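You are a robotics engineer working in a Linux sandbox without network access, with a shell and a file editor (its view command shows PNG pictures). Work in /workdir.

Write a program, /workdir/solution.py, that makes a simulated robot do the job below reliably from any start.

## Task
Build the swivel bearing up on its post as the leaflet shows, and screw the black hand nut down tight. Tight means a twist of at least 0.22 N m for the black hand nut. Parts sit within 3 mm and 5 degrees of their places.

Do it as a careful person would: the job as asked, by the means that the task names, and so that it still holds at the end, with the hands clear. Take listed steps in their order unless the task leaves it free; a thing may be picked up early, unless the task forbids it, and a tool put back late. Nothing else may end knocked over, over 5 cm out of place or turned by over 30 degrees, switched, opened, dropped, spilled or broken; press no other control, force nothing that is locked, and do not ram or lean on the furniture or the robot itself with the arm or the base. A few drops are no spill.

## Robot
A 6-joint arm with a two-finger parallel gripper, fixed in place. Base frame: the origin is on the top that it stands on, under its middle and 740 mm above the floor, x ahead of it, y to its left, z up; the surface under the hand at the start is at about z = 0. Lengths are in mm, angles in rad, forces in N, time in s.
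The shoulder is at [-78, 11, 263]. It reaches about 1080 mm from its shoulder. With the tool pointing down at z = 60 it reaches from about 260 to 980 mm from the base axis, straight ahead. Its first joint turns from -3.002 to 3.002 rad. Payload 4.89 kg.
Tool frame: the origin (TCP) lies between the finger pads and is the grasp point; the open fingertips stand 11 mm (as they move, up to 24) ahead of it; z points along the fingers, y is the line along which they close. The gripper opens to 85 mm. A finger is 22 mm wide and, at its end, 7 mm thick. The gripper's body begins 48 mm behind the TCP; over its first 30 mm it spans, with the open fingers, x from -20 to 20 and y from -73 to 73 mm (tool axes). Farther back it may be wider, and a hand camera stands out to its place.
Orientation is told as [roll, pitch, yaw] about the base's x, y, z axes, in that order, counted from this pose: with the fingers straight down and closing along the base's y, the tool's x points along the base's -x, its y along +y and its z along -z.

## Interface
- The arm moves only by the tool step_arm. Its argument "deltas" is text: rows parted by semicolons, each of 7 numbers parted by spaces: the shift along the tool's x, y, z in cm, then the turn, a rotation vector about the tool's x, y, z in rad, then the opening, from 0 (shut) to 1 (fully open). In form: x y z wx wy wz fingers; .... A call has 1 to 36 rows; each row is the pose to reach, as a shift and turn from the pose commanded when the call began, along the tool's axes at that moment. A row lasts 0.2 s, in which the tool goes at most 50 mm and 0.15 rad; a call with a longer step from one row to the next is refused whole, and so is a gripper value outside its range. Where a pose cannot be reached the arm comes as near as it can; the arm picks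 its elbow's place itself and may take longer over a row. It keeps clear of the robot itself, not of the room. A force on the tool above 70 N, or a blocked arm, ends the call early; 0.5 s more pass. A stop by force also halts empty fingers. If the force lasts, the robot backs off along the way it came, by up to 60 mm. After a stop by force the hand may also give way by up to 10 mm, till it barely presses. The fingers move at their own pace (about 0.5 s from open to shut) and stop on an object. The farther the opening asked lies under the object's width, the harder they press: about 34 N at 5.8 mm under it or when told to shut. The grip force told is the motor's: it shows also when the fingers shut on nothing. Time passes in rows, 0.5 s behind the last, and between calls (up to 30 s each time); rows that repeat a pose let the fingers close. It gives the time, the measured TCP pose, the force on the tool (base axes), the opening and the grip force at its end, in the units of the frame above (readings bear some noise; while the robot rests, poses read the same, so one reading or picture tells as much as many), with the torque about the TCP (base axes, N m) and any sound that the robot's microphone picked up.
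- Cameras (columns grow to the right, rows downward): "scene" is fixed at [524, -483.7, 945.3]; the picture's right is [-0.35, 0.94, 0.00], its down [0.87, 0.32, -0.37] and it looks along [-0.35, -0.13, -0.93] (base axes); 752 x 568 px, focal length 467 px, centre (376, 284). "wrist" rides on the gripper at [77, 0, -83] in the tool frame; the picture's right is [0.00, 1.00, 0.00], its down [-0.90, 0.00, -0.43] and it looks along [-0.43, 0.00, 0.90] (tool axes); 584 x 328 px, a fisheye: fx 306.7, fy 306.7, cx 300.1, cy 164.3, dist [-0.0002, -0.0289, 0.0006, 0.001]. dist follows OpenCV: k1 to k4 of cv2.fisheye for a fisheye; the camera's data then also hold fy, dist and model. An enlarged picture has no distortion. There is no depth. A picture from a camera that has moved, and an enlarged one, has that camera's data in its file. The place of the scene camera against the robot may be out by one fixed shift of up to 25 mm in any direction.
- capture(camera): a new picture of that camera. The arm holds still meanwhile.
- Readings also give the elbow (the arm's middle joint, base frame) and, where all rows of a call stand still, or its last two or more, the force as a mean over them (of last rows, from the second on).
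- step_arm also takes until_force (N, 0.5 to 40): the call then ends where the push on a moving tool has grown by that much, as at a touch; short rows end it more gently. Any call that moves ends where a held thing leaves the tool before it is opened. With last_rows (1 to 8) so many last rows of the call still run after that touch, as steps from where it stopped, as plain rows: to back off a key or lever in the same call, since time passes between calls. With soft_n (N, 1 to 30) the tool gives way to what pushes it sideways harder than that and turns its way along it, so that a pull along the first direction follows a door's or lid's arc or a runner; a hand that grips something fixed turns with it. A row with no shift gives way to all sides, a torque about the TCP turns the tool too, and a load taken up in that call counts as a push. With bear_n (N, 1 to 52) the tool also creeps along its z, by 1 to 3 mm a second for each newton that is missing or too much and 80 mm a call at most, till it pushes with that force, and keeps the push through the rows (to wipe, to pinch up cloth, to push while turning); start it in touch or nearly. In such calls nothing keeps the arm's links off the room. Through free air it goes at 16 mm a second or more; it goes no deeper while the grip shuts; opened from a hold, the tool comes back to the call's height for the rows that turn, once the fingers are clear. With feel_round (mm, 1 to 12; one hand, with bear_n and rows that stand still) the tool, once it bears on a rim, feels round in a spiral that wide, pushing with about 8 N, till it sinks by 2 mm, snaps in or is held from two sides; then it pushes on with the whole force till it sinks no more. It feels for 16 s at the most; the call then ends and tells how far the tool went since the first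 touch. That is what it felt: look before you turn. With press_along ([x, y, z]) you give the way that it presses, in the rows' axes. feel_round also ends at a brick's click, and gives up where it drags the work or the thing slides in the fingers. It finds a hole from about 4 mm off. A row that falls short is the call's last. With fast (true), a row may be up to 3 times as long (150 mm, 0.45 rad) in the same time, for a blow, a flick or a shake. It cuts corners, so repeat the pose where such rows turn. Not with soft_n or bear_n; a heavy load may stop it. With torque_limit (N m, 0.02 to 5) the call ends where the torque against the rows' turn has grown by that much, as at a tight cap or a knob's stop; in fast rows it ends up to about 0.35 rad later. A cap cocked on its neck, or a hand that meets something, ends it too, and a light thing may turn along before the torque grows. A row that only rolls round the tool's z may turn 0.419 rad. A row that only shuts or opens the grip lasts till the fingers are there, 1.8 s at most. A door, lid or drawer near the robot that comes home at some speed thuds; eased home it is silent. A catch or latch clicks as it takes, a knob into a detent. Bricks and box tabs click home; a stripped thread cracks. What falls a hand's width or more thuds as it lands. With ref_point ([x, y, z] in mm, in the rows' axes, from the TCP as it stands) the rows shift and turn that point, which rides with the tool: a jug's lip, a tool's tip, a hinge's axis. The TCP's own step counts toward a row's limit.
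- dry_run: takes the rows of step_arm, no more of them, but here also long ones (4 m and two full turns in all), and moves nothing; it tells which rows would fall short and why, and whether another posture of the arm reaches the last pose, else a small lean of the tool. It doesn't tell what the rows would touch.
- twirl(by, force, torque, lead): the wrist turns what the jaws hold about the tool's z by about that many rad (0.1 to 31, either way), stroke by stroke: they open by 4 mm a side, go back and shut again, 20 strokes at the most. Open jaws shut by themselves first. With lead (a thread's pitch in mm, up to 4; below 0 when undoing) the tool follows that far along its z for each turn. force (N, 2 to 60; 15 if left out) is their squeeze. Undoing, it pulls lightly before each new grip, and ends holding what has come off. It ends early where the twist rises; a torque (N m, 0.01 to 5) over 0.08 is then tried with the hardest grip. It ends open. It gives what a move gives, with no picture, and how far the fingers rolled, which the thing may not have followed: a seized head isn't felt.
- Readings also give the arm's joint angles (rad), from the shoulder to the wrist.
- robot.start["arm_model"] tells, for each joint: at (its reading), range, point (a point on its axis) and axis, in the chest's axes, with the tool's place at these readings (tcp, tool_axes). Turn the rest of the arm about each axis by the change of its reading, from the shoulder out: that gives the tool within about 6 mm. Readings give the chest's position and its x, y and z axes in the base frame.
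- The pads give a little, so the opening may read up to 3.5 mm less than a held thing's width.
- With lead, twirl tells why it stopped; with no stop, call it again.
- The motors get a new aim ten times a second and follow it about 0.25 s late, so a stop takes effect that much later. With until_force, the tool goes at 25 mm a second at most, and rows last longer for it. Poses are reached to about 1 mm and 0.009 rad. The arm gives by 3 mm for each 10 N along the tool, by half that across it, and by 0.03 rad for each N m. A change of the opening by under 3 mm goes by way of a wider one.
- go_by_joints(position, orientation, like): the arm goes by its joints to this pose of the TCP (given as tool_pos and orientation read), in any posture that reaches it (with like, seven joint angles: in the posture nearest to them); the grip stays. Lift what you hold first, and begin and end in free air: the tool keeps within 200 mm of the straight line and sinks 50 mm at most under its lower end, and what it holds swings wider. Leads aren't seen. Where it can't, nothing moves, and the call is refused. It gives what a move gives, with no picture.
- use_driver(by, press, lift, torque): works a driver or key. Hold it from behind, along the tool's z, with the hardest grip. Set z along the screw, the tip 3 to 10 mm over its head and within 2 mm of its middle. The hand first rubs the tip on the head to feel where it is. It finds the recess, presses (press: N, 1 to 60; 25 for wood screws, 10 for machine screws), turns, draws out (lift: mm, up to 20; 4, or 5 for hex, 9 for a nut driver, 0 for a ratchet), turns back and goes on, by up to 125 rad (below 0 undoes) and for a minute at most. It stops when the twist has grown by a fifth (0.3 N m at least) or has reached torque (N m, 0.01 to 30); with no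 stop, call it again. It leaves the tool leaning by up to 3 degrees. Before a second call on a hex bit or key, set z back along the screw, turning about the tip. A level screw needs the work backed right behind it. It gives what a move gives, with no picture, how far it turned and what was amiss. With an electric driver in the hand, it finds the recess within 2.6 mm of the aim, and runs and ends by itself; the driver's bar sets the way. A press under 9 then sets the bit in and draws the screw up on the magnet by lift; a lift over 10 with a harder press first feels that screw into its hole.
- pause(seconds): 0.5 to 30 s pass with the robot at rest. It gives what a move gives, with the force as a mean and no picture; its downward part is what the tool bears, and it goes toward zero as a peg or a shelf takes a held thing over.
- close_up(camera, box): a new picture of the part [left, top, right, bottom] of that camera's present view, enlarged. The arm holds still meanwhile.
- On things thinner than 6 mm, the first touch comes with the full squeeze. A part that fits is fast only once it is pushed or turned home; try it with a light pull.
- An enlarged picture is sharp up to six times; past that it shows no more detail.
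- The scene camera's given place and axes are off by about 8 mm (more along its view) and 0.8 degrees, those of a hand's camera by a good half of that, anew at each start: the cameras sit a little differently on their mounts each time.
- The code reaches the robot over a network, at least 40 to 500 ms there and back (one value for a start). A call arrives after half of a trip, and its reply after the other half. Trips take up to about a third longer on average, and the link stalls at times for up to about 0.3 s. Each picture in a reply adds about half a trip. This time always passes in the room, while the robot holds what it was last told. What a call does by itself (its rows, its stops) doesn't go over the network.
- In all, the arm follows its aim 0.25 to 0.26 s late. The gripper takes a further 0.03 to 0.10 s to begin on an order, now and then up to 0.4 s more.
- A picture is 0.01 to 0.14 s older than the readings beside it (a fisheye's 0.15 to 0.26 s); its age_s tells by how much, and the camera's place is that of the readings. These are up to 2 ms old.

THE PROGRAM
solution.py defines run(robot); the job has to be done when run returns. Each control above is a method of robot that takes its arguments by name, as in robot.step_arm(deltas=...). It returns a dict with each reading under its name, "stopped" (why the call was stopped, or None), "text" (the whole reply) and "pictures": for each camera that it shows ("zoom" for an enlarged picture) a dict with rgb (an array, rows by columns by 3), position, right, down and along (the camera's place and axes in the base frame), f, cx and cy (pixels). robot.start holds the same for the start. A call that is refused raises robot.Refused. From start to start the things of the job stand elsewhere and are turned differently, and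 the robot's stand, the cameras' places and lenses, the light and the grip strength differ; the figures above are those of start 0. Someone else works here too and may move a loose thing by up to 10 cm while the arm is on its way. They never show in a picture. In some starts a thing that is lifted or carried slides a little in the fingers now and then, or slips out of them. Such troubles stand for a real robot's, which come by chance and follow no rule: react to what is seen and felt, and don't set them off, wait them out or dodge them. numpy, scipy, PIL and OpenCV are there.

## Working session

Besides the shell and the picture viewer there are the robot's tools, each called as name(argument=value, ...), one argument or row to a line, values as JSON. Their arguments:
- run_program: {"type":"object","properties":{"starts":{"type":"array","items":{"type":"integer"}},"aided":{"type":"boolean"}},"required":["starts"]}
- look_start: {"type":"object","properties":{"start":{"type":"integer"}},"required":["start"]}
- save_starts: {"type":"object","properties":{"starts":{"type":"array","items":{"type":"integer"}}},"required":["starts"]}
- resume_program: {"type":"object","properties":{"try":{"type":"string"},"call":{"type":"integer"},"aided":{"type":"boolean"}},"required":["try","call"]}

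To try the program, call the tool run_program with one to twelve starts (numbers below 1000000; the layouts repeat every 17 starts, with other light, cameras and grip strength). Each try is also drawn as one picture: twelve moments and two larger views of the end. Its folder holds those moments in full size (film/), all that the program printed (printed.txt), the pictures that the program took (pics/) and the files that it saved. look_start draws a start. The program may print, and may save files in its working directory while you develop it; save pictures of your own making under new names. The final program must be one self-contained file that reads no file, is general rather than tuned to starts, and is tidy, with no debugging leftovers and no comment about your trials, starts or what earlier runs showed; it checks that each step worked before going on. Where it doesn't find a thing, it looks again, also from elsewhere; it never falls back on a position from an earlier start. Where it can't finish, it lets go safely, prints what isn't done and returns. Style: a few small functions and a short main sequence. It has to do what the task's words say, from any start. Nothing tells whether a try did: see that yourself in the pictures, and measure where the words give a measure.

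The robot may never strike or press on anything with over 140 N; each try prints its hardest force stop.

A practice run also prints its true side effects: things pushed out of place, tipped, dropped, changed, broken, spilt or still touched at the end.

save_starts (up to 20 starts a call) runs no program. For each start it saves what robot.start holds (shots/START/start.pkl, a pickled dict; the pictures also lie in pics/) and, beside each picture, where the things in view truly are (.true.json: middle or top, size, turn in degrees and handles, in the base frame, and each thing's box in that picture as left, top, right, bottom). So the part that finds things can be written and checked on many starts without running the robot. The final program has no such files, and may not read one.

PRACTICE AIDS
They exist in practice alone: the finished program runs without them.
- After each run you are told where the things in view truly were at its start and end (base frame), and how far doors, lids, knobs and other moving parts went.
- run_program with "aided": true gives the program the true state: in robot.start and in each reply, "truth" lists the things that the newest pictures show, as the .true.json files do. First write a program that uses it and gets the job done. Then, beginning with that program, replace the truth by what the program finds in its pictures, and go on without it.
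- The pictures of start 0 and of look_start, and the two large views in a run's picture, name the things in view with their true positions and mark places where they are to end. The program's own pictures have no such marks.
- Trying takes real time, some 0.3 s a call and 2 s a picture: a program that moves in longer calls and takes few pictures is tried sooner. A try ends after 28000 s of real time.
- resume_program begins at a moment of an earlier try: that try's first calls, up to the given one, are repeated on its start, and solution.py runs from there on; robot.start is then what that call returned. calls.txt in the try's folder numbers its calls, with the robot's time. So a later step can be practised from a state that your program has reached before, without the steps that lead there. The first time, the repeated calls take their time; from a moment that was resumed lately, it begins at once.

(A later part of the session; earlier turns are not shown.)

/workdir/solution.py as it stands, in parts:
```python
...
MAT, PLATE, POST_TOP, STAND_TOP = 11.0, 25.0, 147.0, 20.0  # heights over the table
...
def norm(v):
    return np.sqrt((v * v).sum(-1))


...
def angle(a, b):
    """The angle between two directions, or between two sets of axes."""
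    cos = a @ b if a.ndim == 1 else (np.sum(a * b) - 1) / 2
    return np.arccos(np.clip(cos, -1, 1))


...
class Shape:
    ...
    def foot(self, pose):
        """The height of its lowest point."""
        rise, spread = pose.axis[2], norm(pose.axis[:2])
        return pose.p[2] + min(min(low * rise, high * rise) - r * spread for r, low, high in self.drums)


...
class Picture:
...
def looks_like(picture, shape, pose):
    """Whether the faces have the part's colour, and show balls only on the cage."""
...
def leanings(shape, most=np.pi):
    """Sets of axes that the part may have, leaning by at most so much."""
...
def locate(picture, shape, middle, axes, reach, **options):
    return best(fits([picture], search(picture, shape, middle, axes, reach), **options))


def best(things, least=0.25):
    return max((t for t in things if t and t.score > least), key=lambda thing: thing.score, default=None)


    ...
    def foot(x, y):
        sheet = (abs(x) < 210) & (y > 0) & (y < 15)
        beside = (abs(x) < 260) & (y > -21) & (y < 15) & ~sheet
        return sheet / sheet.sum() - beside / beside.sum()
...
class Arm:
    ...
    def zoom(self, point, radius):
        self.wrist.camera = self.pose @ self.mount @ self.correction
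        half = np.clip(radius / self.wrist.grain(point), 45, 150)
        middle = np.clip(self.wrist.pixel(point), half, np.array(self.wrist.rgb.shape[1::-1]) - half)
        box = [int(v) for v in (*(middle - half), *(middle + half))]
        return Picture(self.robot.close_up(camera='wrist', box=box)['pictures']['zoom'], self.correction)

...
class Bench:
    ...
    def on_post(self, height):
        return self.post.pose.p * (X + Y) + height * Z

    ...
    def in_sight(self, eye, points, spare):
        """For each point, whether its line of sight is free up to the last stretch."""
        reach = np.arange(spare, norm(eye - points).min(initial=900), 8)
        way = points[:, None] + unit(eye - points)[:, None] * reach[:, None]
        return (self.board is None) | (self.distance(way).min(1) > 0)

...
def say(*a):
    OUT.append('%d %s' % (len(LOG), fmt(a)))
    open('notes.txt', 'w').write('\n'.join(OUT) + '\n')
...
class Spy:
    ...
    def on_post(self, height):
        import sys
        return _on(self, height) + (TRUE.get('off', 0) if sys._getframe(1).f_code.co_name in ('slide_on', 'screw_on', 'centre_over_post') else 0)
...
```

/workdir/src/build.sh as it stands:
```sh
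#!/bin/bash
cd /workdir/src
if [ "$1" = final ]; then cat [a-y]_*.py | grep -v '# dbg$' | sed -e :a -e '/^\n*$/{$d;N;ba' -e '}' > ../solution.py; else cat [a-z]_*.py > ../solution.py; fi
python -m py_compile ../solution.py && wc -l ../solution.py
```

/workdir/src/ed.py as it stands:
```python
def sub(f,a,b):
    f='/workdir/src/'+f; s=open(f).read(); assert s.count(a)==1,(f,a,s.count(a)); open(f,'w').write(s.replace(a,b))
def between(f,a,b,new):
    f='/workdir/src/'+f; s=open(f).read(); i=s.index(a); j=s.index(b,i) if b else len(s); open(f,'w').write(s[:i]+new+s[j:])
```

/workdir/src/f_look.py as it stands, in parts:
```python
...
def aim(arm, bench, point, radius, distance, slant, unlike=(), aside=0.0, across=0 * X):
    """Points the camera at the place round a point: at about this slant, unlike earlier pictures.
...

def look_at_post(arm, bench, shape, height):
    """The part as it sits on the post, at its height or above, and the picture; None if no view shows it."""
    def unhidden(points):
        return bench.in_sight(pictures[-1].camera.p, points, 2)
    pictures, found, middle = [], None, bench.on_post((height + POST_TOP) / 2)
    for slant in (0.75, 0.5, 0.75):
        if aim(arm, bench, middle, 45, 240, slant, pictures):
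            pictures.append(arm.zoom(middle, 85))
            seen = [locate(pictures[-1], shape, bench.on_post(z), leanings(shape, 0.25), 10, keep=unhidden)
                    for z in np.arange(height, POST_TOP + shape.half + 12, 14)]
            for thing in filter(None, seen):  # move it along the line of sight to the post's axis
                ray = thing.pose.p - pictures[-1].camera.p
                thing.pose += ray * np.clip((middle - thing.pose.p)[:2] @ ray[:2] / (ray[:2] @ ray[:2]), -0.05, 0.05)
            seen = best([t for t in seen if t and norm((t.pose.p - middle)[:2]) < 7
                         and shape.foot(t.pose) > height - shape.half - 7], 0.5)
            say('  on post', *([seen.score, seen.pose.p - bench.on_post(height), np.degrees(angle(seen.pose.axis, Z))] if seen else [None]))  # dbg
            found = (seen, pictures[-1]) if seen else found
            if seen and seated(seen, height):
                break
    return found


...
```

View /tmp/m.png

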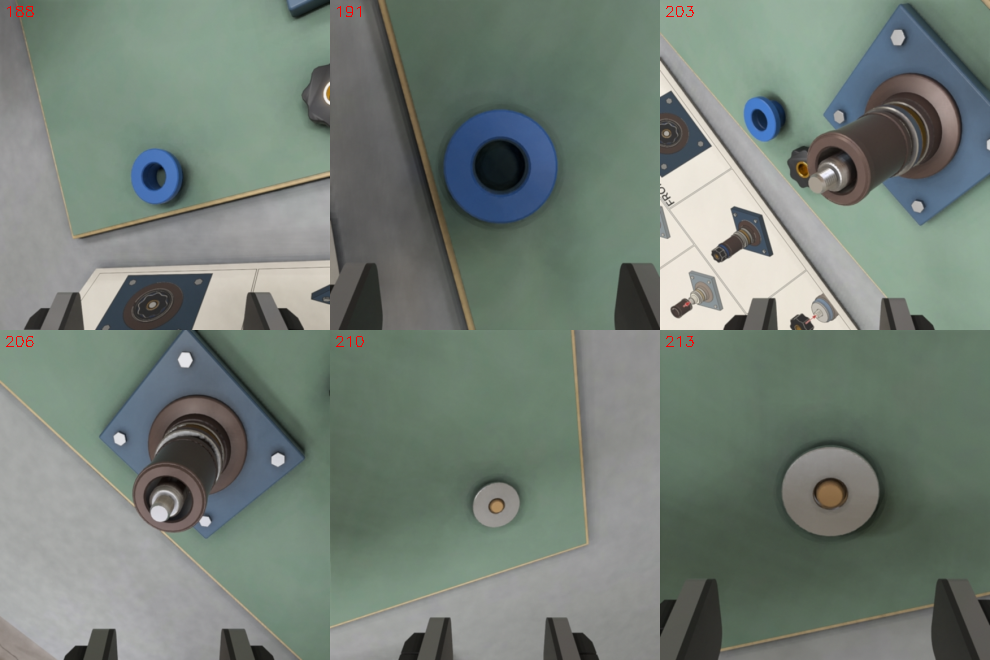

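```bash
cat /tmp/bash_jobs.1000/93ba20e0febb/stdout | head -17
```

```text
R true  19 19 score 0.66..0.75 dz -1.5..-0.2 foot -1.9..-0.3 k -1.2..0.6 off 0.9 looks 19
R false 95 48 score 0.40..0.49 dz -9.8..8.0 foot -18.6..3.0 k -0.9..7.0 off 6.7 looks 48
C true  17 17 score 0.66..0.80 dz -2.4..-0.7 foot -3.0..-1.1 k -1.2..1.5 off 0.8 looks 17
C false 55 55 score 0.58..0.82 dz -10.5..-8.2 foot -10.9..-8.6 k 2.6..5.0 off 0.8 looks 3
R true  17 17 score 0.66..0.79 dz -2.0..0.0 foot -2.1..-0.5 k -2.0..0.5 off 0.5 looks 17
R false 17 17 score 0.60..0.88 dz -13.9..-8.5 foot -19.3..-8.9 k -5.2..-0.5 off 0.9 looks 1
W true  17 17 score 0.60..0.79 dz -1.3..0.8 foot -1.5..0.5 k -0.5..0.7 off 1.0 looks 17
W false 23 23 score 0.43..0.60 dz -29.0..-8.9 foot -35.0..-15.5 k -3.6..6.4 off 2.9 looks 23
H true  21 21 score 0.59..0.69 dz -4.2..0.3 foot -5.0..0.3 k 1.5..4.9 off 1.0 looks 21
H false 29 2 score 0.40..0.45 dz -25.6..-24.0 foot -29.3..-27.6 k 8.5..9.6 off 5.2 looks 0
B true  15 15 score 0.71..0.87 dz -1.4..0.1 foot -1.4..-0.0 k -0.2..0.9 off 0.8 looks 15
B false 24 22 score 0.42..0.66 dz -7.2..-1.2 foot -9.1..-4.2 k -4.3..7.6 off 2.8 looks 0
w true  12 12 score 0.69..0.87 dz -1.2..0.6 foot -1.6..0.2 k -1.3..0.4 off 0.7 looks 12
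w false 24 11 score 0.47..0.72 dz -6.2..7.8 foot -11.2..5.2 k -1.1..12.2 off 7.0 looks 0
N true  12 12 score 0.68..0.79 dz -1.2..0.0 foot -1.5..-0.1 k 0.3..1.5 off 0.7 looks 12
N false 15 12 score 0.40..0.47 dz -17.6..-16.1 foot -21.0..-17.8 k 0.6..4.8 off 2.1 looks 0
175_zoom.png 184_zoom.png 188_zoom.png 191_zoom.png 203_zoom.png 206_zoom.png 210_zoom.png 213_zoom.png 222_zoom.png 231_zoom.png 234_zoom.png 237_zoom.png 247_zoom.png 266_zoom.png 
```

```bash
cd /workdir/src && python - <<'E'
from ed import *
s=open('f_look.py').read()
s=s[:s.index('def look_at_post')]+'''def seen_on_post(bench, picture, shape, height):
    """The part as this picture shows it on the post, in its place or above it, or None."""
    def unhidden(points):
        return bench.in_sight(picture.camera.p, points, 2)
    found = []
    for z in np.arange(height, POST_TOP + shape.half + 12, 14):
        thing = locate(picture, shape, bench.on_post(z), leanings(shape, 0.25), 10, keep=unhidden)
        if thing and looks_like(picture, shape, thing.pose):
            ray, miss = thing.pose.p - picture.camera.p, (bench.on_post(z) - thing.pose.p)[:2]
            thing.pose += ray * np.clip(miss @ ray[:2] / (ray[:2] @ ray[:2]), -0.05, 0.05)
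            on_axis = norm((bench.on_post(z) - thing.pose.p)[:2]) < 7
            if on_axis and shape.foot(thing.pose) > height - shape.half - 6:
                found.append(thing)
    return best(found, 0.53)


def look_at_post(arm, bench, shape, height):
    """Looks for the part on the post from up to three sides; returns it and the picture, or None."""
    pictures, found, middle = [], None, bench.on_post((height + POST_TOP) / 2)
    for slant in (0.75, 0.5, 0.75):
        if aim(arm, bench, middle, 45, 240, slant, pictures):
            pictures.append(arm.zoom(middle, 85))
            seen = seen_on_post(bench, pictures[-1], shape, height)
            say('  on post', *([seen.score, seen.pose.p - bench.on_post(height), np.degrees(angle(seen.pose.axis, Z))] if seen else [None]))  # dbg
            found = (seen, pictures[-1]) if seen else found
            if seen and seated(seen, height):
                break
    return found


def seated(thing, height):
    return thing.pose.p[2] < height + 3 and norm(thing.pose.axis[:2]) < 0.09


'''
open('f_look.py','w').write(s)
E
./build.sh final; cp ../solution.py /workdir/dev/v2.py
```

```text
1191 ../solution.py
```

run_program(
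  starts=[1020,1022,1023,1025,1026,1027,1028,1029,1031,1032],
  aided=false,
)

```text
start 1020: the program ran to its end; ended at 794 s after 241 calls; force stops 0; side effects: none; picture: runs/035_start1020/film.png
truly, at the start (base frame, mm): steel bearing race middle [95.0, -598.0, 15.0], turned 144.0 degrees; brass ball cage middle [285.0, -576.0, 16.0], turned 73.0 degrees; steel bearing race middle [389.0, -608.0, 11.0], turned 161.0 degrees; white lower bush middle [-136.0, -436.0, 21.0], turned 5.0 degrees; brown swivel hub middle [186.0, -857.0, 22.0], turned 135.0 degrees; blue upper bush middle [-70.0, -480.0, 23.0], turned -63.0 degrees; wide top washer middle [244.0, -732.0, 22.0], turned -45.0 degrees; black hand nut middle [35.0, -562.0, 19.0], turned 118.0 degrees; swivel leaflet middle [-128.0, -673.0, 133.0], turned 130.0 degrees
truly, at the end (base frame, mm): steel bearing race middle [149.0, -516.0, 45.0], turned 144.0 degrees; brass ball cage middle [149.0, -516.0, 53.0], turned 63.0 degrees; steel bearing race middle [149.0, -516.0, 62.0], turned 122.0 degrees; white lower bush middle [149.0, -516.0, 76.0], turned 66.0 degrees; brown swivel hub middle [149.0, -516.0, 98.0], turned -77.0 degrees; blue upper bush middle [149.0, -516.0, 122.0], turned -31.0 degrees; wide top washer middle [149.0, -516.0, 135.0], turned -55.0 degrees; black hand nut middle [149.0, -516.0, 145.0], turned 122.0 degrees; swivel post middle [149.0, -516.0, 79.0], turned 135.0 degrees; swivel job board middle [124.0, -541.0, 13.0], turned 135.0 degrees; swivel leaflet middle [-128.0, -673.0, 133.0], turned 130.0 degrees
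The steel race was not gripped; looking again.
The nut stopped at a twist of 0.60 N m.
The bearing is built and the nut is tight.

start 1022: the program ran to its end; ended at 1070 s after 301 calls; force stops 0; side effects: none; picture: runs/035_start1022/film.png
truly, at the start (base frame, mm): steel bearing race middle [429.0, -237.0, 15.0], turned 57.0 degrees; brass ball cage middle [230.0, -246.0, 16.0], turned -82.0 degrees; steel bearing race middle [739.0, -273.0, 14.0], turned 12.0 degrees; white lower bush middle [312.0, -216.0, 21.0], turned 19.0 degrees; brown swivel hub middle [652.0, 12.0, 28.0], turned 72.0 degrees; blue upper bush middle [545.0, -200.0, 23.0], turned -177.0 degrees; wide top washer middle [690.0, -195.0, 22.0], turned 0.0 degrees; black hand nut middle [364.0, -6.0, 14.0], turned -140.0 degrees; swivel leaflet middle [438.0, -423.0, 133.0], turned 179.0 degrees; swivel job board middle [470.0, -145.0, 13.0], turned -180.0 degrees; swivel post middle [470.0, -110.0, 79.0], turned -180.0 degrees
truly, at the end (base frame, mm): steel bearing race middle [470.0, -109.0, 45.0], turned 71.0 degrees; brass ball cage middle [470.0, -109.0, 53.0], turned -162.0 degrees; steel bearing race middle [470.0, -109.0, 62.0], turned -42.0 degrees; white lower bush middle [470.0, -110.0, 76.0], turned 49.0 degrees; brown swivel hub middle [470.0, -111.0, 98.0], turned 41.0 degrees; blue upper bush middle [470.0, -110.0, 122.0], turned -170.0 degrees; wide top washer middle [471.0, -110.0, 135.0], turned -7.0 degrees; black hand nut middle [470.0, -110.0, 145.0], turned -171.0 degrees; swivel post middle [470.0, -110.0, 79.0], turned -180.0 degrees; swivel job board middle [470.0, -145.0, 13.0], turned 180.0 degrees; swivel leaflet middle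 [438.0, -423.0, 133.0], turned 179.0 degrees
The brass ball cage slipped from the fingers.
The brass ball cage slipped from the fingers.
The brown hub slipped from the fingers.
The nut stopped at a twist of 0.60 N m.
The bearing is built and the nut is tight.

start 1023: the program ran to its end; ended at 778 s after 241 calls; force stops 0; side effects: none; picture: runs/035_start1023/film.png
truly, at the start (base frame, mm): steel bearing race middle [580.0, -146.0, 15.0], turned -9.0 degrees; brass ball cage middle [278.0, -219.0, 16.0], turned -78.0 degrees; steel bearing race middle [583.0, 46.0, 4.0], turned -24.0 degrees; white lower bush middle [186.0, -334.0, 21.0], turned 46.0 degrees; brown swivel hub middle [628.0, -265.0, 39.0], turned 140.0 degrees; blue upper bush middle [341.0, -104.0, 12.0], turned -45.0 degrees; wide top washer middle [690.0, -295.0, 22.0], turned 0.0 degrees; black hand nut middle [444.0, -364.0, 19.0], turned -125.0 degrees; swivel post middle [470.0, -210.0, 79.0], turned -180.0 degrees; swivel job board middle [470.0, -245.0, 13.0], turned -180.0 degrees; swivel leaflet middle [434.0, -514.0, 133.0], turned -179.0 degrees
truly, at the end (base frame, mm): steel bearing race middle [470.0, -210.0, 62.0], turned -5.0 degrees; brass ball cage middle [470.0, -210.0, 53.0], turned -47.0 degrees; steel bearing race middle [470.0, -210.0, 45.0], turned -60.0 degrees; white lower bush middle [470.0, -210.0, 76.0], turned 119.0 degrees; brown swivel hub middle [470.0, -210.0, 98.0], turned 141.0 degrees; blue upper bush middle [470.0, -210.0, 122.0], turned -50.0 degrees; wide top washer middle [470.0, -210.0, 135.0], turned 0.0 degrees; black hand nut middle [470.0, -210.0, 145.0], turned -117.0 degrees; swivel post middle [470.0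, -210.0, 79.0], turned -180.0 degrees; swivel job board middle [470.0, -245.0, 13.0], turned 180.0 degrees; swivel leaflet middle [434.0, -514.0, 133.0], turned -179.0 degrees
The white lower bush slipped from the fingers.
The nut stopped at a twist of 0.60 N m.
The bearing is built and the nut is tight.

start 1025: the program ran to its end; ended at 1570 s after 308 calls; force stops 0; side effects: none; picture: runs/035_start1025/film.png
truly, at the start (base frame, mm): steel bearing race middle [665.0, -172.0, 15.0], turned -75.0 degrees; brass ball cage middle [205.0, -162.0, 16.0], turned 86.0 degrees; steel bearing race middle [494.0, -233.0, 15.0], turned -31.0 degrees; white lower bush middle [185.0, -89.0, 10.0], turned -169.0 degrees; brown swivel hub middle [376.0, -93.0, 33.0], turned -152.0 degrees; blue upper bush middle [93.0, -332.0, 23.0], turned -118.0 degrees; wide top washer middle [590.0, -295.0, 22.0], turned 0.0 degrees; black hand nut middle [384.0, -375.0, 17.0], turned -112.0 degrees; swivel post middle [370.0, -210.0, 79.0], turned -180.0 degrees; swivel job board middle [370.0, -245.0, 13.0], turned -180.0 degrees; swivel leaflet middle [445.0, -524.0, 133.0], turned -179.0 degrees
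truly, at the end (base frame, mm): steel bearing race middle [370.0, -211.0, 62.0], turned -107.0 degrees; brass ball cage middle [370.0, -211.0, 54.0], turned 110.0 degrees; steel bearing race middle [370.0, -211.0, 45.0], turned -39.0 degrees; white lower bush middle [370.0, -210.0, 76.0], turned 113.0 degrees; brown swivel hub middle [370.0, -210.0, 98.0], turned 144.0 degrees; blue upper bush middle [370.0, -210.0, 122.0], turned -126.0 degrees; wide top washer middle [942.0, -417.0, 2.0], turned -95.0 degrees; black hand nut middle [370.0, -210.0, 142.0], turned 120.0 degrees; swivel post middle [370.0, -211.0, 79.0], turned 180.0 degrees; swivel job board middle [370.0, -245.0, 13.0], turned 180.0 degrees; swivel leaflet middle [445.0, -524.0, 133.0], turned -179.0 degrees
The black hand nut slipped from the fingers.
The black hand nut slipped from the fingers.
The bearing is built and the nut is tight.

start 1026: the program ran to its end; ended at 733 s after 230 calls; force stops 0; side effects: none; picture: runs/035_start1026/film.png
truly, at the start (base frame, mm): steel bearing race middle [416.0, -396.0, 15.0], turned -66.0 degrees; brass ball cage middle [184.0, -220.0, 16.0], turned -129.0 degrees; steel bearing race middle [599.0, -162.0, 12.0], turned 153.0 degrees; white lower bush middle [191.0, -146.0, 10.0], turned 173.0 degrees; brown swivel hub middle [731.0, -229.0, 21.0], turned -90.0 degrees; blue upper bush middle [294.0, -370.0, 23.0], turned -89.0 degrees; wide top washer middle [590.0, -345.0, 22.0], turned 0.0 degrees; black hand nut middle [185.0, -357.0, 19.0], turned 87.0 degrees; swivel post middle [370.0, -260.0, 79.0], turned 180.0 degrees; swivel job board middle [370.0, -295.0, 13.0], turned 180.0 degrees; swivel leaflet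 middle [347.0, -561.0, 133.0], turned 179.0 degrees
truly, at the end (base frame, mm): steel bearing race middle [370.0, -261.0, 45.0], turned -61.0 degrees; brass ball cage middle [370.0, -260.0, 53.0], turned -110.0 degrees; steel bearing race middle [370.0, -260.0, 62.0], turned 110.0 degrees; white lower bush middle [370.0, -260.0, 76.0], turned -172.0 degrees; brown swivel hub middle [370.0, -261.0, 98.0], turned -90.0 degrees; blue upper bush middle [370.0, -260.0, 122.0], turned -69.0 degrees; wide top washer middle [370.0, -260.0, 135.0], turned -8.0 degrees; black hand nut middle [370.0, -260.0, 145.0], turned 102.0 degrees; swivel post middle [370.0, -260.0, 79.0], turned 180.0 degrees; swivel job board middle [370.0, -295.0, 13.0], turned 180.0 degrees; swivel leaflet middle [347.0, -561.0, 133.0], turned 179.0 degrees
The nut stopped at a twist of 0.60 N m.
The bearing is built and the nut is tight.

start 1027: the program ran to its end; ended at 735 s after 226 calls; force stops 0; side effects: none; picture: runs/035_start1027/film.png
truly, at the start (base frame, mm): steel bearing race middle [415.0, 16.0, 4.0], turned 46.0 degrees; brass ball cage middle [245.0, -18.0, 15.0], turned 173.0 degrees; steel bearing race middle [481.0, -244.0, 15.0], turned -160.0 degrees; white lower bush middle [264.0, -204.0, 21.0], turned -119.0 degrees; brown swivel hub middle [647.0, -110.0, 39.0], turned 155.0 degrees; blue upper bush middle [157.0, -239.0, 23.0], turned -145.0 degrees; wide top washer middle [640.0, -195.0, 22.0], turned 0.0 degrees; black hand nut middle [375.0, -209.0, 19.0], turned -165.0 degrees; swivel post middle [420.0, -110.0, 79.0], turned -180.0 degrees; swivel job board middle [420.0, -145.0, 13.0], turned -180.0 degrees; swivel leaflet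 middle [489.0, -399.0, 133.0], turned -178.0 degrees
truly, at the end (base frame, mm): steel bearing race middle [419.0, -110.0, 62.0], turned 29.0 degrees; brass ball cage middle [419.0, -110.0, 53.0], turned 90.0 degrees; steel bearing race middle [420.0, -110.0, 45.0], turned -164.0 degrees; white lower bush middle [419.0, -110.0, 76.0], turned -89.0 degrees; brown swivel hub middle [419.0, -110.0, 98.0], turned 132.0 degrees; blue upper bush middle [419.0, -110.0, 122.0], turned -86.0 degrees; wide top washer middle [420.0, -110.0, 135.0], turned -15.0 degrees; black hand nut middle [419.0, -110.0, 145.0], turned -133.0 degrees; swivel post middle [419.0, -110.0, 79.0], turned 179.0 degrees; swivel job board middle [420.0, -145.0, 13.0], turned 180.0 degrees; swivel leaflet middle [489.0, -399.0, 133.0], turned -178.0 degrees
The nut stopped at a twist of 0.60 N m.
The bearing is built and the nut is tight.

start 1028: the program ran to its end; ended at 931 s after 253 calls; force stops 0; side effects: none; picture: runs/035_start1028/film.png
truly, at the start (base frame, mm): steel bearing race middle [551.0, 23.0, 4.0], turned 120.0 degrees; brass ball cage middle [326.0, -103.0, 16.0], turned -22.0 degrees; steel bearing race middle [755.0, -194.0, 15.0], turned -112.0 degrees; white lower bush middle [489.0, -62.0, 18.0], turned 103.0 degrees; brown swivel hub middle [523.0, -271.0, 39.0], turned -69.0 degrees; blue upper bush middle [402.0, -310.0, 23.0], turned 143.0 degrees; wide top washer middle [690.0, -245.0, 22.0], turned 0.0 degrees; black hand nut middle [278.0, -259.0, 19.0], turned -61.0 degrees; swivel leaflet middle [406.0, -483.0, 133.0], turned -180.0 degrees; swivel post middle [470.0, -160.0, 79.0], turned 180.0 degrees; swivel job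 board middle [470.0, -195.0, 13.0], turned 180.0 degrees
truly, at the end (base frame, mm): steel bearing race middle [470.0, -160.0, 62.0], turned 93.0 degrees; brass ball cage middle [470.0, -160.0, 53.0], turned -6.0 degrees; steel bearing race middle [470.0, -160.0, 45.0], turned -114.0 degrees; white lower bush middle [469.0, -159.0, 76.0], turned 79.0 degrees; brown swivel hub middle [469.0, -159.0, 98.0], turned -65.0 degrees; blue upper bush middle [470.0, -159.0, 122.0], turned 169.0 degrees; wide top washer middle [470.0, -160.0, 135.0], turned 0.0 degrees; black hand nut middle [470.0, -159.0, 145.0], turned -26.0 degrees; swivel post middle [470.0, -159.0, 79.0], turned 180.0 degrees; swivel job board middle [470.0, -195.0, 13.0], turned 180.0 degrees; swivel leaflet middle [406.0, -483.0, 133.0], turned -180.0 degrees
The brass ball cage was not gripped; looking again.
The brass ball cage was not gripped; looking again.
The nut stopped at a twist of 0.51 N m.
The bearing is built and the nut is tight.

start 1029: the program ran to its end; ended at 723 s after 227 calls; force stops 0; side effects: none; picture: runs/035_start1029/film.png
truly, at the start (base frame, mm): steel bearing race middle [697.0, -103.0, 15.0], turned 129.0 degrees; brass ball cage middle [386.0, -220.0, 16.0], turned 91.0 degrees; steel bearing race middle [582.0, -13.0, 13.0], turned -87.0 degrees; white lower bush middle [426.0, -12.0, 18.0], turned 103.0 degrees; brown swivel hub middle [713.0, -183.0, 39.0], turned -53.0 degrees; blue upper bush middle [251.0, -143.0, 23.0], turned -68.0 degrees; wide top washer middle [640.0, -195.0, 22.0], turned 0.0 degrees; black hand nut middle [483.0, -212.0, 19.0], turned 3.0 degrees
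truly, at the end (base frame, mm): steel bearing race middle [420.0, -110.0, 45.0], turned 112.0 degrees; brass ball cage middle [420.0, -110.0, 53.0], turned 112.0 degrees; steel bearing race middle [420.0, -110.0, 62.0], turned -117.0 degrees; white lower bush middle [420.0, -110.0, 76.0], turned 67.0 degrees; brown swivel hub middle [420.0, -110.0, 98.0], turned -59.0 degrees; blue upper bush middle [420.0, -110.0, 122.0], turned -42.0 degrees; wide top washer middle [420.0, -110.0, 135.0], turned 0.0 degrees; black hand nut middle [420.0, -110.0, 145.0], turned -24.0 degrees; swivel post middle [420.0, -110.0, 79.0], turned 180.0 degrees; swivel job board middle [420.0, -145.0, 13.0], turned 180.0 degrees; swivel leaflet middle [348.0, -406.0, 133.0], turned -179.0 degrees
The nut stopped at a twist of 0.60 N m.
The bearing is built and the nut is tight.

start 1031: the program ran to its end; ended at 799 s after 258 calls; force stops 0; side effects: none; picture: runs/035_start1031/film.png
truly, at the start (base frame, mm): steel bearing race middle [543.0, -255.0, 15.0], turned 86.0 degrees; brass ball cage middle [134.0, -268.0, 16.0], turned 53.0 degrees; steel bearing race middle [547.0, -174.0, 15.0], turned 113.0 degrees; white lower bush middle [411.0, -235.0, 21.0], turned 154.0 degrees; brown swivel hub middle [626.0, 8.0, 28.0], turned 30.0 degrees; blue upper bush middle [341.0, 13.0, 12.0], turned -26.0 degrees; wide top washer middle [640.0, -195.0, 22.0], turned 0.0 degrees; black hand nut middle [304.0, -275.0, 17.0], turned -87.0 degrees; swivel leaflet middle [460.0, -414.0, 133.0], turned 179.0 degrees
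truly, at the end (base frame, mm): steel bearing race middle [421.0, -110.0, 45.0], turned 85.0 degrees; brass ball cage middle [421.0, -110.0, 53.0], turned 113.0 degrees; steel bearing race middle [421.0, -110.0, 62.0], turned 113.0 degrees; white lower bush middle [421.0, -110.0, 76.0], turned 163.0 degrees; brown swivel hub middle [421.0, -110.0, 98.0], turned 12.0 degrees; blue upper bush middle [421.0, -110.0, 122.0], turned -50.0 degrees; wide top washer middle [421.0, -111.0, 135.0], turned 0.0 degrees; black hand nut middle [420.0, -110.0, 145.0], turned -55.0 degrees; swivel post middle [420.0, -110.0, 79.0], turned 180.0 degrees; swivel job board middle [420.0, -145.0, 13.0], turned -180.0 degrees; swivel leaflet middle [460.0, -414.0, 133.0], turned 179.0 degrees
The blue upper bush was not gripped; looking again.
The black hand nut slipped from the fingers.
The nut stopped at a twist of 0.58 N m.
The bearing is built and the nut is tight.

start 1032: the program ran to its end; ended at 716 s after 231 calls; force stops 0; side effects: none; picture: runs/035_start1032/film.png
truly, at the start (base frame, mm): steel bearing race middle [782.0, -242.0, 11.0], turned -95.0 degrees; brass ball cage middle [453.0, -307.0, 16.0], turned -8.0 degrees; steel bearing race middle [641.0, -121.0, 15.0], turned 148.0 degrees; white lower bush middle [162.0, -330.0, 18.0], turned -15.0 degrees; brown swivel hub middle [349.0, -362.0, 39.0], turned -162.0 degrees; blue upper bush middle [254.0, -365.0, 23.0], turned 52.0 degrees; wide top washer middle [690.0, -295.0, 22.0], turned 0.0 degrees; black hand nut middle [333.0, -276.0, 19.0], turned -4.0 degrees; swivel post middle [470.0, -210.0, 79.0], turned -180.0 degrees; swivel job board middle [470.0, -245.0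, 13.0], turned -180.0 degrees
truly, at the end (base frame, mm): steel bearing race middle [470.0, -210.0, 62.0], turned -115.0 degrees; brass ball cage middle [470.0, -209.0, 53.0], turned -1.0 degrees; steel bearing race middle [470.0, -210.0, 45.0], turned 127.0 degrees; white lower bush middle [470.0, -210.0, 76.0], turned 77.0 degrees; brown swivel hub middle [470.0, -209.0, 98.0], turned -133.0 degrees; blue upper bush middle [470.0, -210.0, 122.0], turned 96.0 degrees; wide top washer middle [471.0, -210.0, 135.0], turned -25.0 degrees; black hand nut middle [470.0, -210.0, 145.0], turned -6.0 degrees; swivel post middle [470.0, -210.0, 79.0], turned -180.0 degrees; swivel job board middle [470.0, -245.0, 13.0], turned 180.0 degrees; swivel leaflet middle [556.0, -515.0, 133.0], turned 177.0 degrees
The steel race was not gripped; looking again.
The nut stopped at a twist of 0.60 N m.
The bearing is built and the nut is tight.
```

```bash
cd /workdir; ls; ls src; cat src/h_main*; ls runs/035_start1025; cat runs/035_start1025/printed.txt
```

```text
__pycache__
dev
pics
runs
shots
solution.py
solution_test.py
src
start0
a_geometry.py
b_parts.py
build.sh
c_vision.py
d_arm.py
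e_bench.py
ed.py
f_look.py
g_handle.py
h_main.py
z_debug.py
# ----------------------------------------------------------------- the job

def centre_over_post(arm, bench, load):
    """Holds the part upright over the post; returns it as it lies in the fingers, or None."""
    for _ in range(3):
        above = bench.on_post(POST_TOP + 20 + load.shape.half)
        depth = 36 if load.shape in (WASHER, NUT) else 60
        options = ([tool, tool + -depth * Z] for tool in holding(arm, load, above)
                   if free_depth(bench, tool, load.shape.width, depth) > depth - 11)
        if not (arm.holds(load.shape) and go_to_first(arm, bench, options, load) and arm.holds(load.shape)):
            return None
        load = look_in_hand(arm, load)
        axis = arm.pose.R @ load.pose.axis
        if norm(axis[:2]) < 0.2:
            R = toward(axis * np.sign(axis[2])).T @ arm.pose.R
            for height in (0, -12):
                arm.move(Pose(above + height * Z - R @ load.pose.p, R))
            return load


def slide_on(arm, bench, load, height):
    """Lowers the part over the post as far as the hand has room, and lets it slide home."""
    start = arm.pose
    middle = start(load.pose.p)
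    goal = start + (bench.on_post(middle[2]) - middle)
    goal += -free_depth(bench, goal, load.shape.width, middle[2] - height) * Z
    if arm.creep(goal, 9) and arm.pose.p[2] > goal.p[2] + 2 and arm.holds(load.shape):
        say('  blocked', arm.pose.p - goal.p)  # dbg
        arm.feel_down()
    say('  slid', arm.pose(load.pose.p) - bench.on_post(height), arm.pose.p - goal.p)  # dbg
    threaded = arm.pose.p[2] < goal.p[2] + 6
    if threaded:
        let_go(arm, load, (start.p[2] - arm.pose.p[2] + 15) * Z)
    else:
        arm.move(start + 12 * Z)
    return threaded


def screw_on(arm, bench, load, height):
    """Sets the nut on the thread and turns it until it is tight; takes it off again if it binds."""
    def over_seat():
        return arm.pose(load.pose.p)[2] - height
    arm.creep(arm.pose + (bench.on_post(height + 5) - arm.pose(load.pose.p)), 4)
    if not arm.holds(NUT):
        return False
    arm.feel_down()
    say('  nut felt', arm.pose(load.pose.p) - bench.on_post(height), arm.force)  # dbg
    for _ in range(6):
        twist = arm.twirl(20)
        say('  twirl', twist, over_seat(), arm.force)  # dbg
        if twist >= TIGHT or over_seat() < -4:
            break
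    if twist >= TIGHT and over_seat() < 4:
        print(f'The nut stopped at a twist of {twist:.2f} N m.')
        let_go(arm, load, 60 * Z)
        return True
    take_off(arm, load)
    return False


def take_off(arm, load):
    """Undoes the nut and lifts it from the post."""
    for _ in range(3):
        arm.twirl(-20)
        arm.set_fingers(NUT.width - 9)
        say('  undo', arm.pose.p, arm.width)  # dbg
        if not (arm.creep(arm.pose + 25 * Z, 8) and arm.holds(NUT)):
            return
    let_go(arm, load, 60 * Z)
    raise Stuck('the nut binds on the thread')


def fit(arm, bench, load, height):
    """Puts the held part on the post; if that fails, sets it down to be taken anew."""
    for _ in range(4):
        held = centre_over_post(arm, bench, load)
        load = held or load
        askew = norm(load.pose.p[:2]) > 2 or norm(load.pose.axis[:2]) > 0.07
        if not held or load.shape is NUT and askew:
            break
        if (screw_on if load.shape is NUT else slide_on)(arm, bench, load, height):
            return
    if arm.holds(load.shape):
        print(f'Setting the {load.shape.name} down for a better grip.')
        set_down(arm, bench, load)
    else:
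        print(f'The {load.shape.name} slipped from the fingers.')


def add_part(arm, bench, shape, height):
    """Fetches a part and builds it in, again and again until it is seen in its place."""
    near, on_post = bench.post.pose.p, None
    for _ in range(10):
        sighting = on_post or find(arm, bench, shape, near)
        if sighting: tell(arm, shape.name, sighting[0])  # dbg
        load = sighting and pick(arm, bench, *sighting)
        if load:
            fit(arm, bench, load, height)
        elif sighting:
            print(f'The {shape.name} was not gripped; looking again.')
        near = arm.pose.p
        left_at_post = load and norm((near - bench.post.pose.p)[:2]) < 50
        on_post = (left_at_post or not sighting) and look_at_post(arm, bench, shape, height)
        if on_post and seated(on_post[0], height):
            bench.built.append(Thing(shape, Pose(bench.on_post(height))))
            return
        if not (sighting or on_post):
            raise Stuck(f'the {shape.name} was not found')
    raise Stuck(f'the {shape.name} could not be put in its place')


def withdraw(arm):
    """Lowers whatever is still held until it rests, lets go and draws the hand back."""
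    if arm.opening < arm.width - 3:
        arm.creep(arm.pose + -arm.pose.p[2] * Z, 4)
        arm.set_fingers(min(arm.width + 15, 85))
    arm.creep(arm.pose + -70 * arm.pose.axis, 10)


def run(robot):
    arm, bench = Arm(robot), Bench()
    try:
        arm.unfold()
        map_bench(arm, bench)
        for place in bench.board(TILES):
            scan(arm, bench, place)
        for shape, height in STACK:
            add_part(arm, bench, shape, height)
        print('The bearing is built and the nut is tight.')
    except (Stuck, robot.Refused) as trouble:
        withdraw(arm)
        print(f'Stopped: {trouble}. Not done:', ', '.join(shape.name for shape, _ in STACK[len(bench.built):]))


calls.txt
film
film.png
pics
printed.txt
solution.py
The black hand nut slipped from the fingers.
The black hand nut slipped from the fingers.
The bearing is built and the nut is tight.
```

View /workdir/runs/035_start1025/film.png

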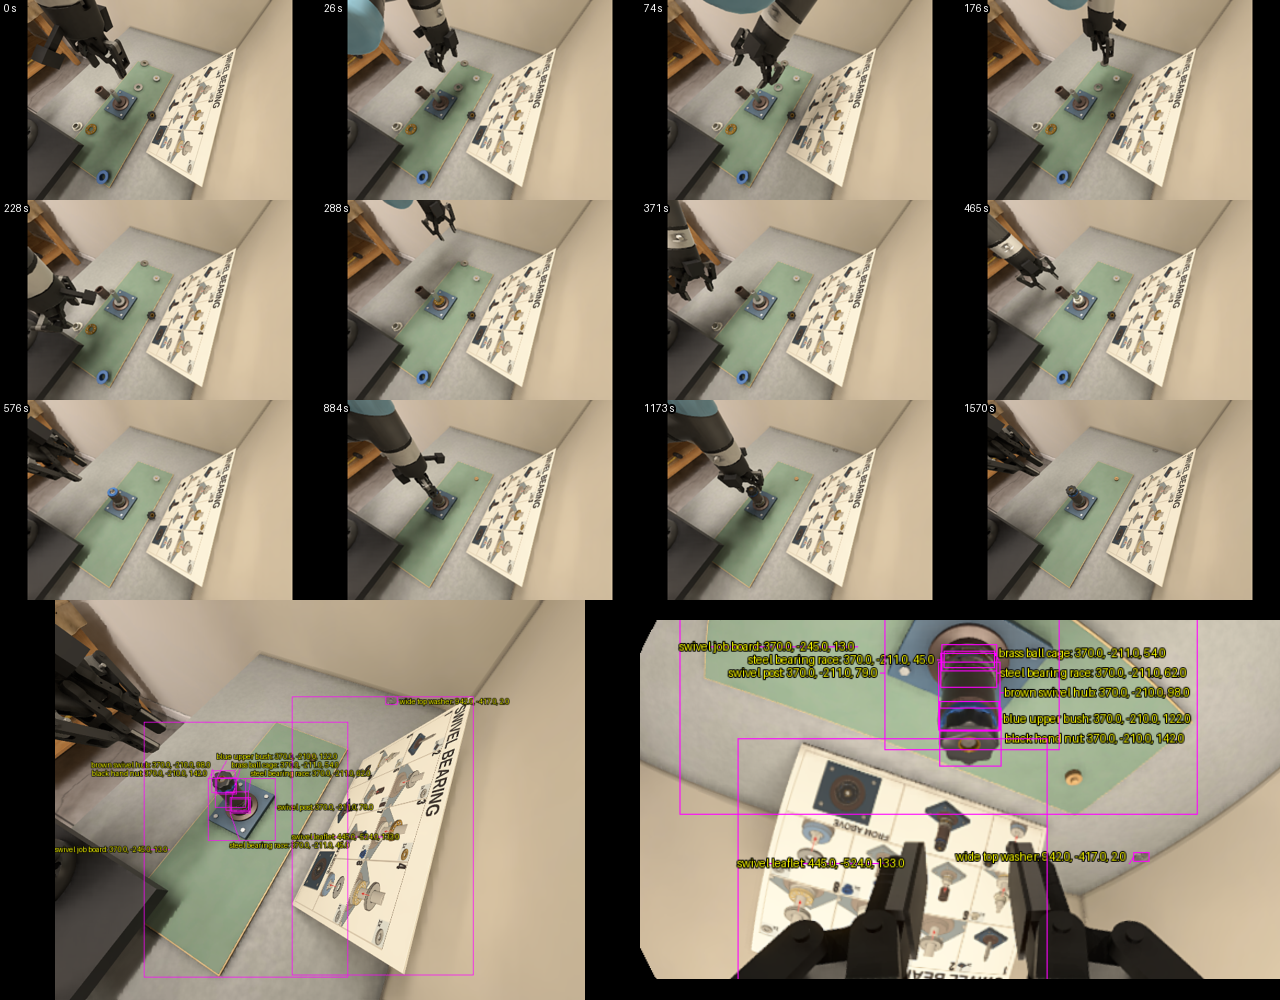

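```bash
cd /workdir; wc -l runs/035_start1025/calls.txt; awk '{print substr($0,1,150)}' runs/035_start1025/calls.txt | sed -n '1,3p'; grep -n "" runs/035_start1025/calls.txt | awk '{print substr($0,1,140)}' | tail -n 170; ls runs/035_start1025/pics | grep png | tail -n 30
```

```text
308 runs/035_start1025/calls.txt
1 1.6 s step_arm
2 2.5 s dry_run
3 6.7 s step_arm
139:139 413.5 s step_arm
140:140 414.7 s step_arm
141:141 420.2 s step_arm
142:142 421.8 s step_arm
143:143 423.4 s step_arm
144:144 424.3 s dry_run
145:145 429.4 s step_arm
146:146 429.5 s close_up
147:147 441.7 s dry_run
148:148 444.9 s step_arm
149:149 445.1 s close_up
150:150 455.9 s dry_run
151:151 459.5 s step_arm
152:152 459.6 s close_up
153:153 464.1 s dry_run
154:154 465.3 s step_arm
155:155 469.7 s step_arm
156:156 470.9 s step_arm
157:157 472.6 s step_arm
158:158 474.4 s step_arm
159:159 474.7 s dry_run
160:160 477.5 s step_arm
161:161 477.6 s close_up
162:162 480.1 s step_arm
163:163 481.3 s step_arm
164:164 486.6 s step_arm
165:165 488.2 s step_arm
166:166 489.8 s step_arm
167:167 490.6 s dry_run
168:168 493.0 s step_arm
169:169 493.1 s close_up
170:170 513.8 s dry_run
171:171 517.2 s step_arm
172:172 517.3 s close_up
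173:173 524.9 s dry_run
174:174 525.2 s dry_run
175:175 525.6 s dry_run
176:176 525.8 s dry_run
177:177 526.1 s dry_run
178:178 526.3 s dry_run
179:179 526.5 s dry_run
180:180 526.8 s dry_run
181:181 527.2 s dry_run
182:182 527.6 s dry_run
183:183 527.8 s dry_run
184:184 528.1 s dry_run
185:185 528.4 s dry_run
186:186 528.8 s dry_run
187:187 531.6 s step_arm
188:188 531.7 s close_up
189:189 538.4 s dry_run
190:190 539.6 s step_arm
191:191 544.0 s step_arm
192:192 545.3 s step_arm
193:193 546.9 s step_arm
194:194 548.7 s step_arm
195:195 549.0 s dry_run
196:196 552.4 s step_arm
197:197 552.5 s close_up
198:198 554.7 s step_arm
199:199 555.9 s step_arm
200:200 559.0 s step_arm
201:201 560.6 s step_arm
202:202 562.0 s step_arm
203:203 562.7 s dry_run
204:204 565.7 s step_arm
205:205 565.8 s close_up
206:206 576.4 s dry_run
207:207 579.5 s step_arm
208:208 579.6 s close_up
209:209 583.1 s dry_run
210:210 585.5 s step_arm
211:211 585.7 s close_up
212:212 588.5 s dry_run
213:213 589.7 s step_arm
214:214 594.2 s step_arm
215:215 595.4 s step_arm
216:216 597.0 s step_arm
217:217 598.8 s step_arm
218:218 599.0 s dry_run
219:219 602.0 s step_arm
220:220 602.2 s close_up
221:221 604.3 s step_arm
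222:222 605.5 s step_arm
223:223 607.1 s step_arm
224:224 608.7 s step_arm
225:225 610.0 s step_arm
226:226 610.6 s dry_run
227:227 613.0 s step_arm
228:228 613.1 s close_up
229:229 619.4 s dry_run
230:230 622.2 s step_arm
231:231 622.3 s close_up
232:232 627.5 s dry_run
233:233 630.5 s step_arm
234:234 630.6 s close_up
235:235 635.0 s dry_run
236:236 636.2 s step_arm
237:237 640.6 s step_arm
238:238 641.8 s step_arm
239:239 643.4 s step_arm
240:240 645.5 s step_arm
241:241 646.3 s dry_run
242:242 647.1 s step_arm
243:243 647.3 s dry_run
244:244 652.5 s step_arm
245:245 652.7 s close_up
246:246 660.2 s dry_run
247:247 665.9 s step_arm
248:248 666.0 s close_up
249:249 671.1 s dry_run
250:250 673.7 s step_arm
251:251 673.8 s close_up
252:252 676.8 s dry_run
253:253 678.1 s step_arm
254:254 682.5 s step_arm
255:255 683.7 s step_arm
256:256 685.4 s step_arm
257:257 687.4 s step_arm
258:258 687.6 s dry_run
259:259 690.0 s step_arm
260:260 690.2 s close_up
261:261 692.1 s step_arm
262:262 693.3 s step_arm
263:263 694.9 s step_arm
264:264 701.5 s step_arm
265:265 763.5 s twirl
266:266 823.3 s twirl
267:267 884.1 s twirl
268:268 945.2 s twirl
269:269 1005.7 s twirl
270:270 1065.2 s twirl
271:271 1090.8 s twirl
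272:272 1092.2 s step_arm
273:273 1094.4 s step_arm
274:274 1094.6 s dry_run
275:275 1096.5 s step_arm
276:276 1096.6 s close_up
277:277 1098.4 s step_arm
278:278 1099.6 s step_arm
279:279 1101.4 s step_arm
280:280 1109.3 s step_arm
281:281 1173.4 s twirl
282:282 1234.8 s twirl
283:283 1295.8 s twirl
284:284 1356.5 s twirl
285:285 1417.3 s twirl
286:286 1477.5 s twirl
287:287 1487.8 s twirl
288:288 1489.3 s step_arm
289:289 1491.5 s step_arm
290:290 1491.8 s dry_run
291:291 1493.7 s step_arm
292:292 1493.8 s close_up
293:293 1496.1 s step_arm
294:294 1497.3 s step_arm
295:295 1498.9 s step_arm
296:296 1506.5 s step_arm
297:297 1550.2 s twirl
298:298 1552.4 s twirl
299:299 1554.5 s twirl
300:300 1556.6 s twirl
301:301 1558.7 s twirl
302:302 1560.8 s twirl
303:303 1563.0 s twirl
304:304 1564.6 s step_arm
305:305 1566.8 s step_arm
306:306 1567.3 s dry_run
307:307 1570.1 s step_arm
308:308 1570.2 s close_up
112_zoom.png
122_zoom.png
131_zoom.png
140_zoom.png
143_zoom.png
147_zoom.png
157_zoom.png
165_zoom.png
174_zoom.png
178_zoom.png
181_zoom.png
191_zoom.png
200_zoom.png
204_zoom.png
220_zoom.png
230_zoom.png
238_zoom.png
242_zoom.png
245_zoom.png
254_zoom.png
263_zoom.png
266_zoom.png
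269_zoom.png
281_zoom.png
284_zoom.png
287_zoom.png
297_zoom.png
319_zoom.png
339_zoom.png
355_zoom.png
```

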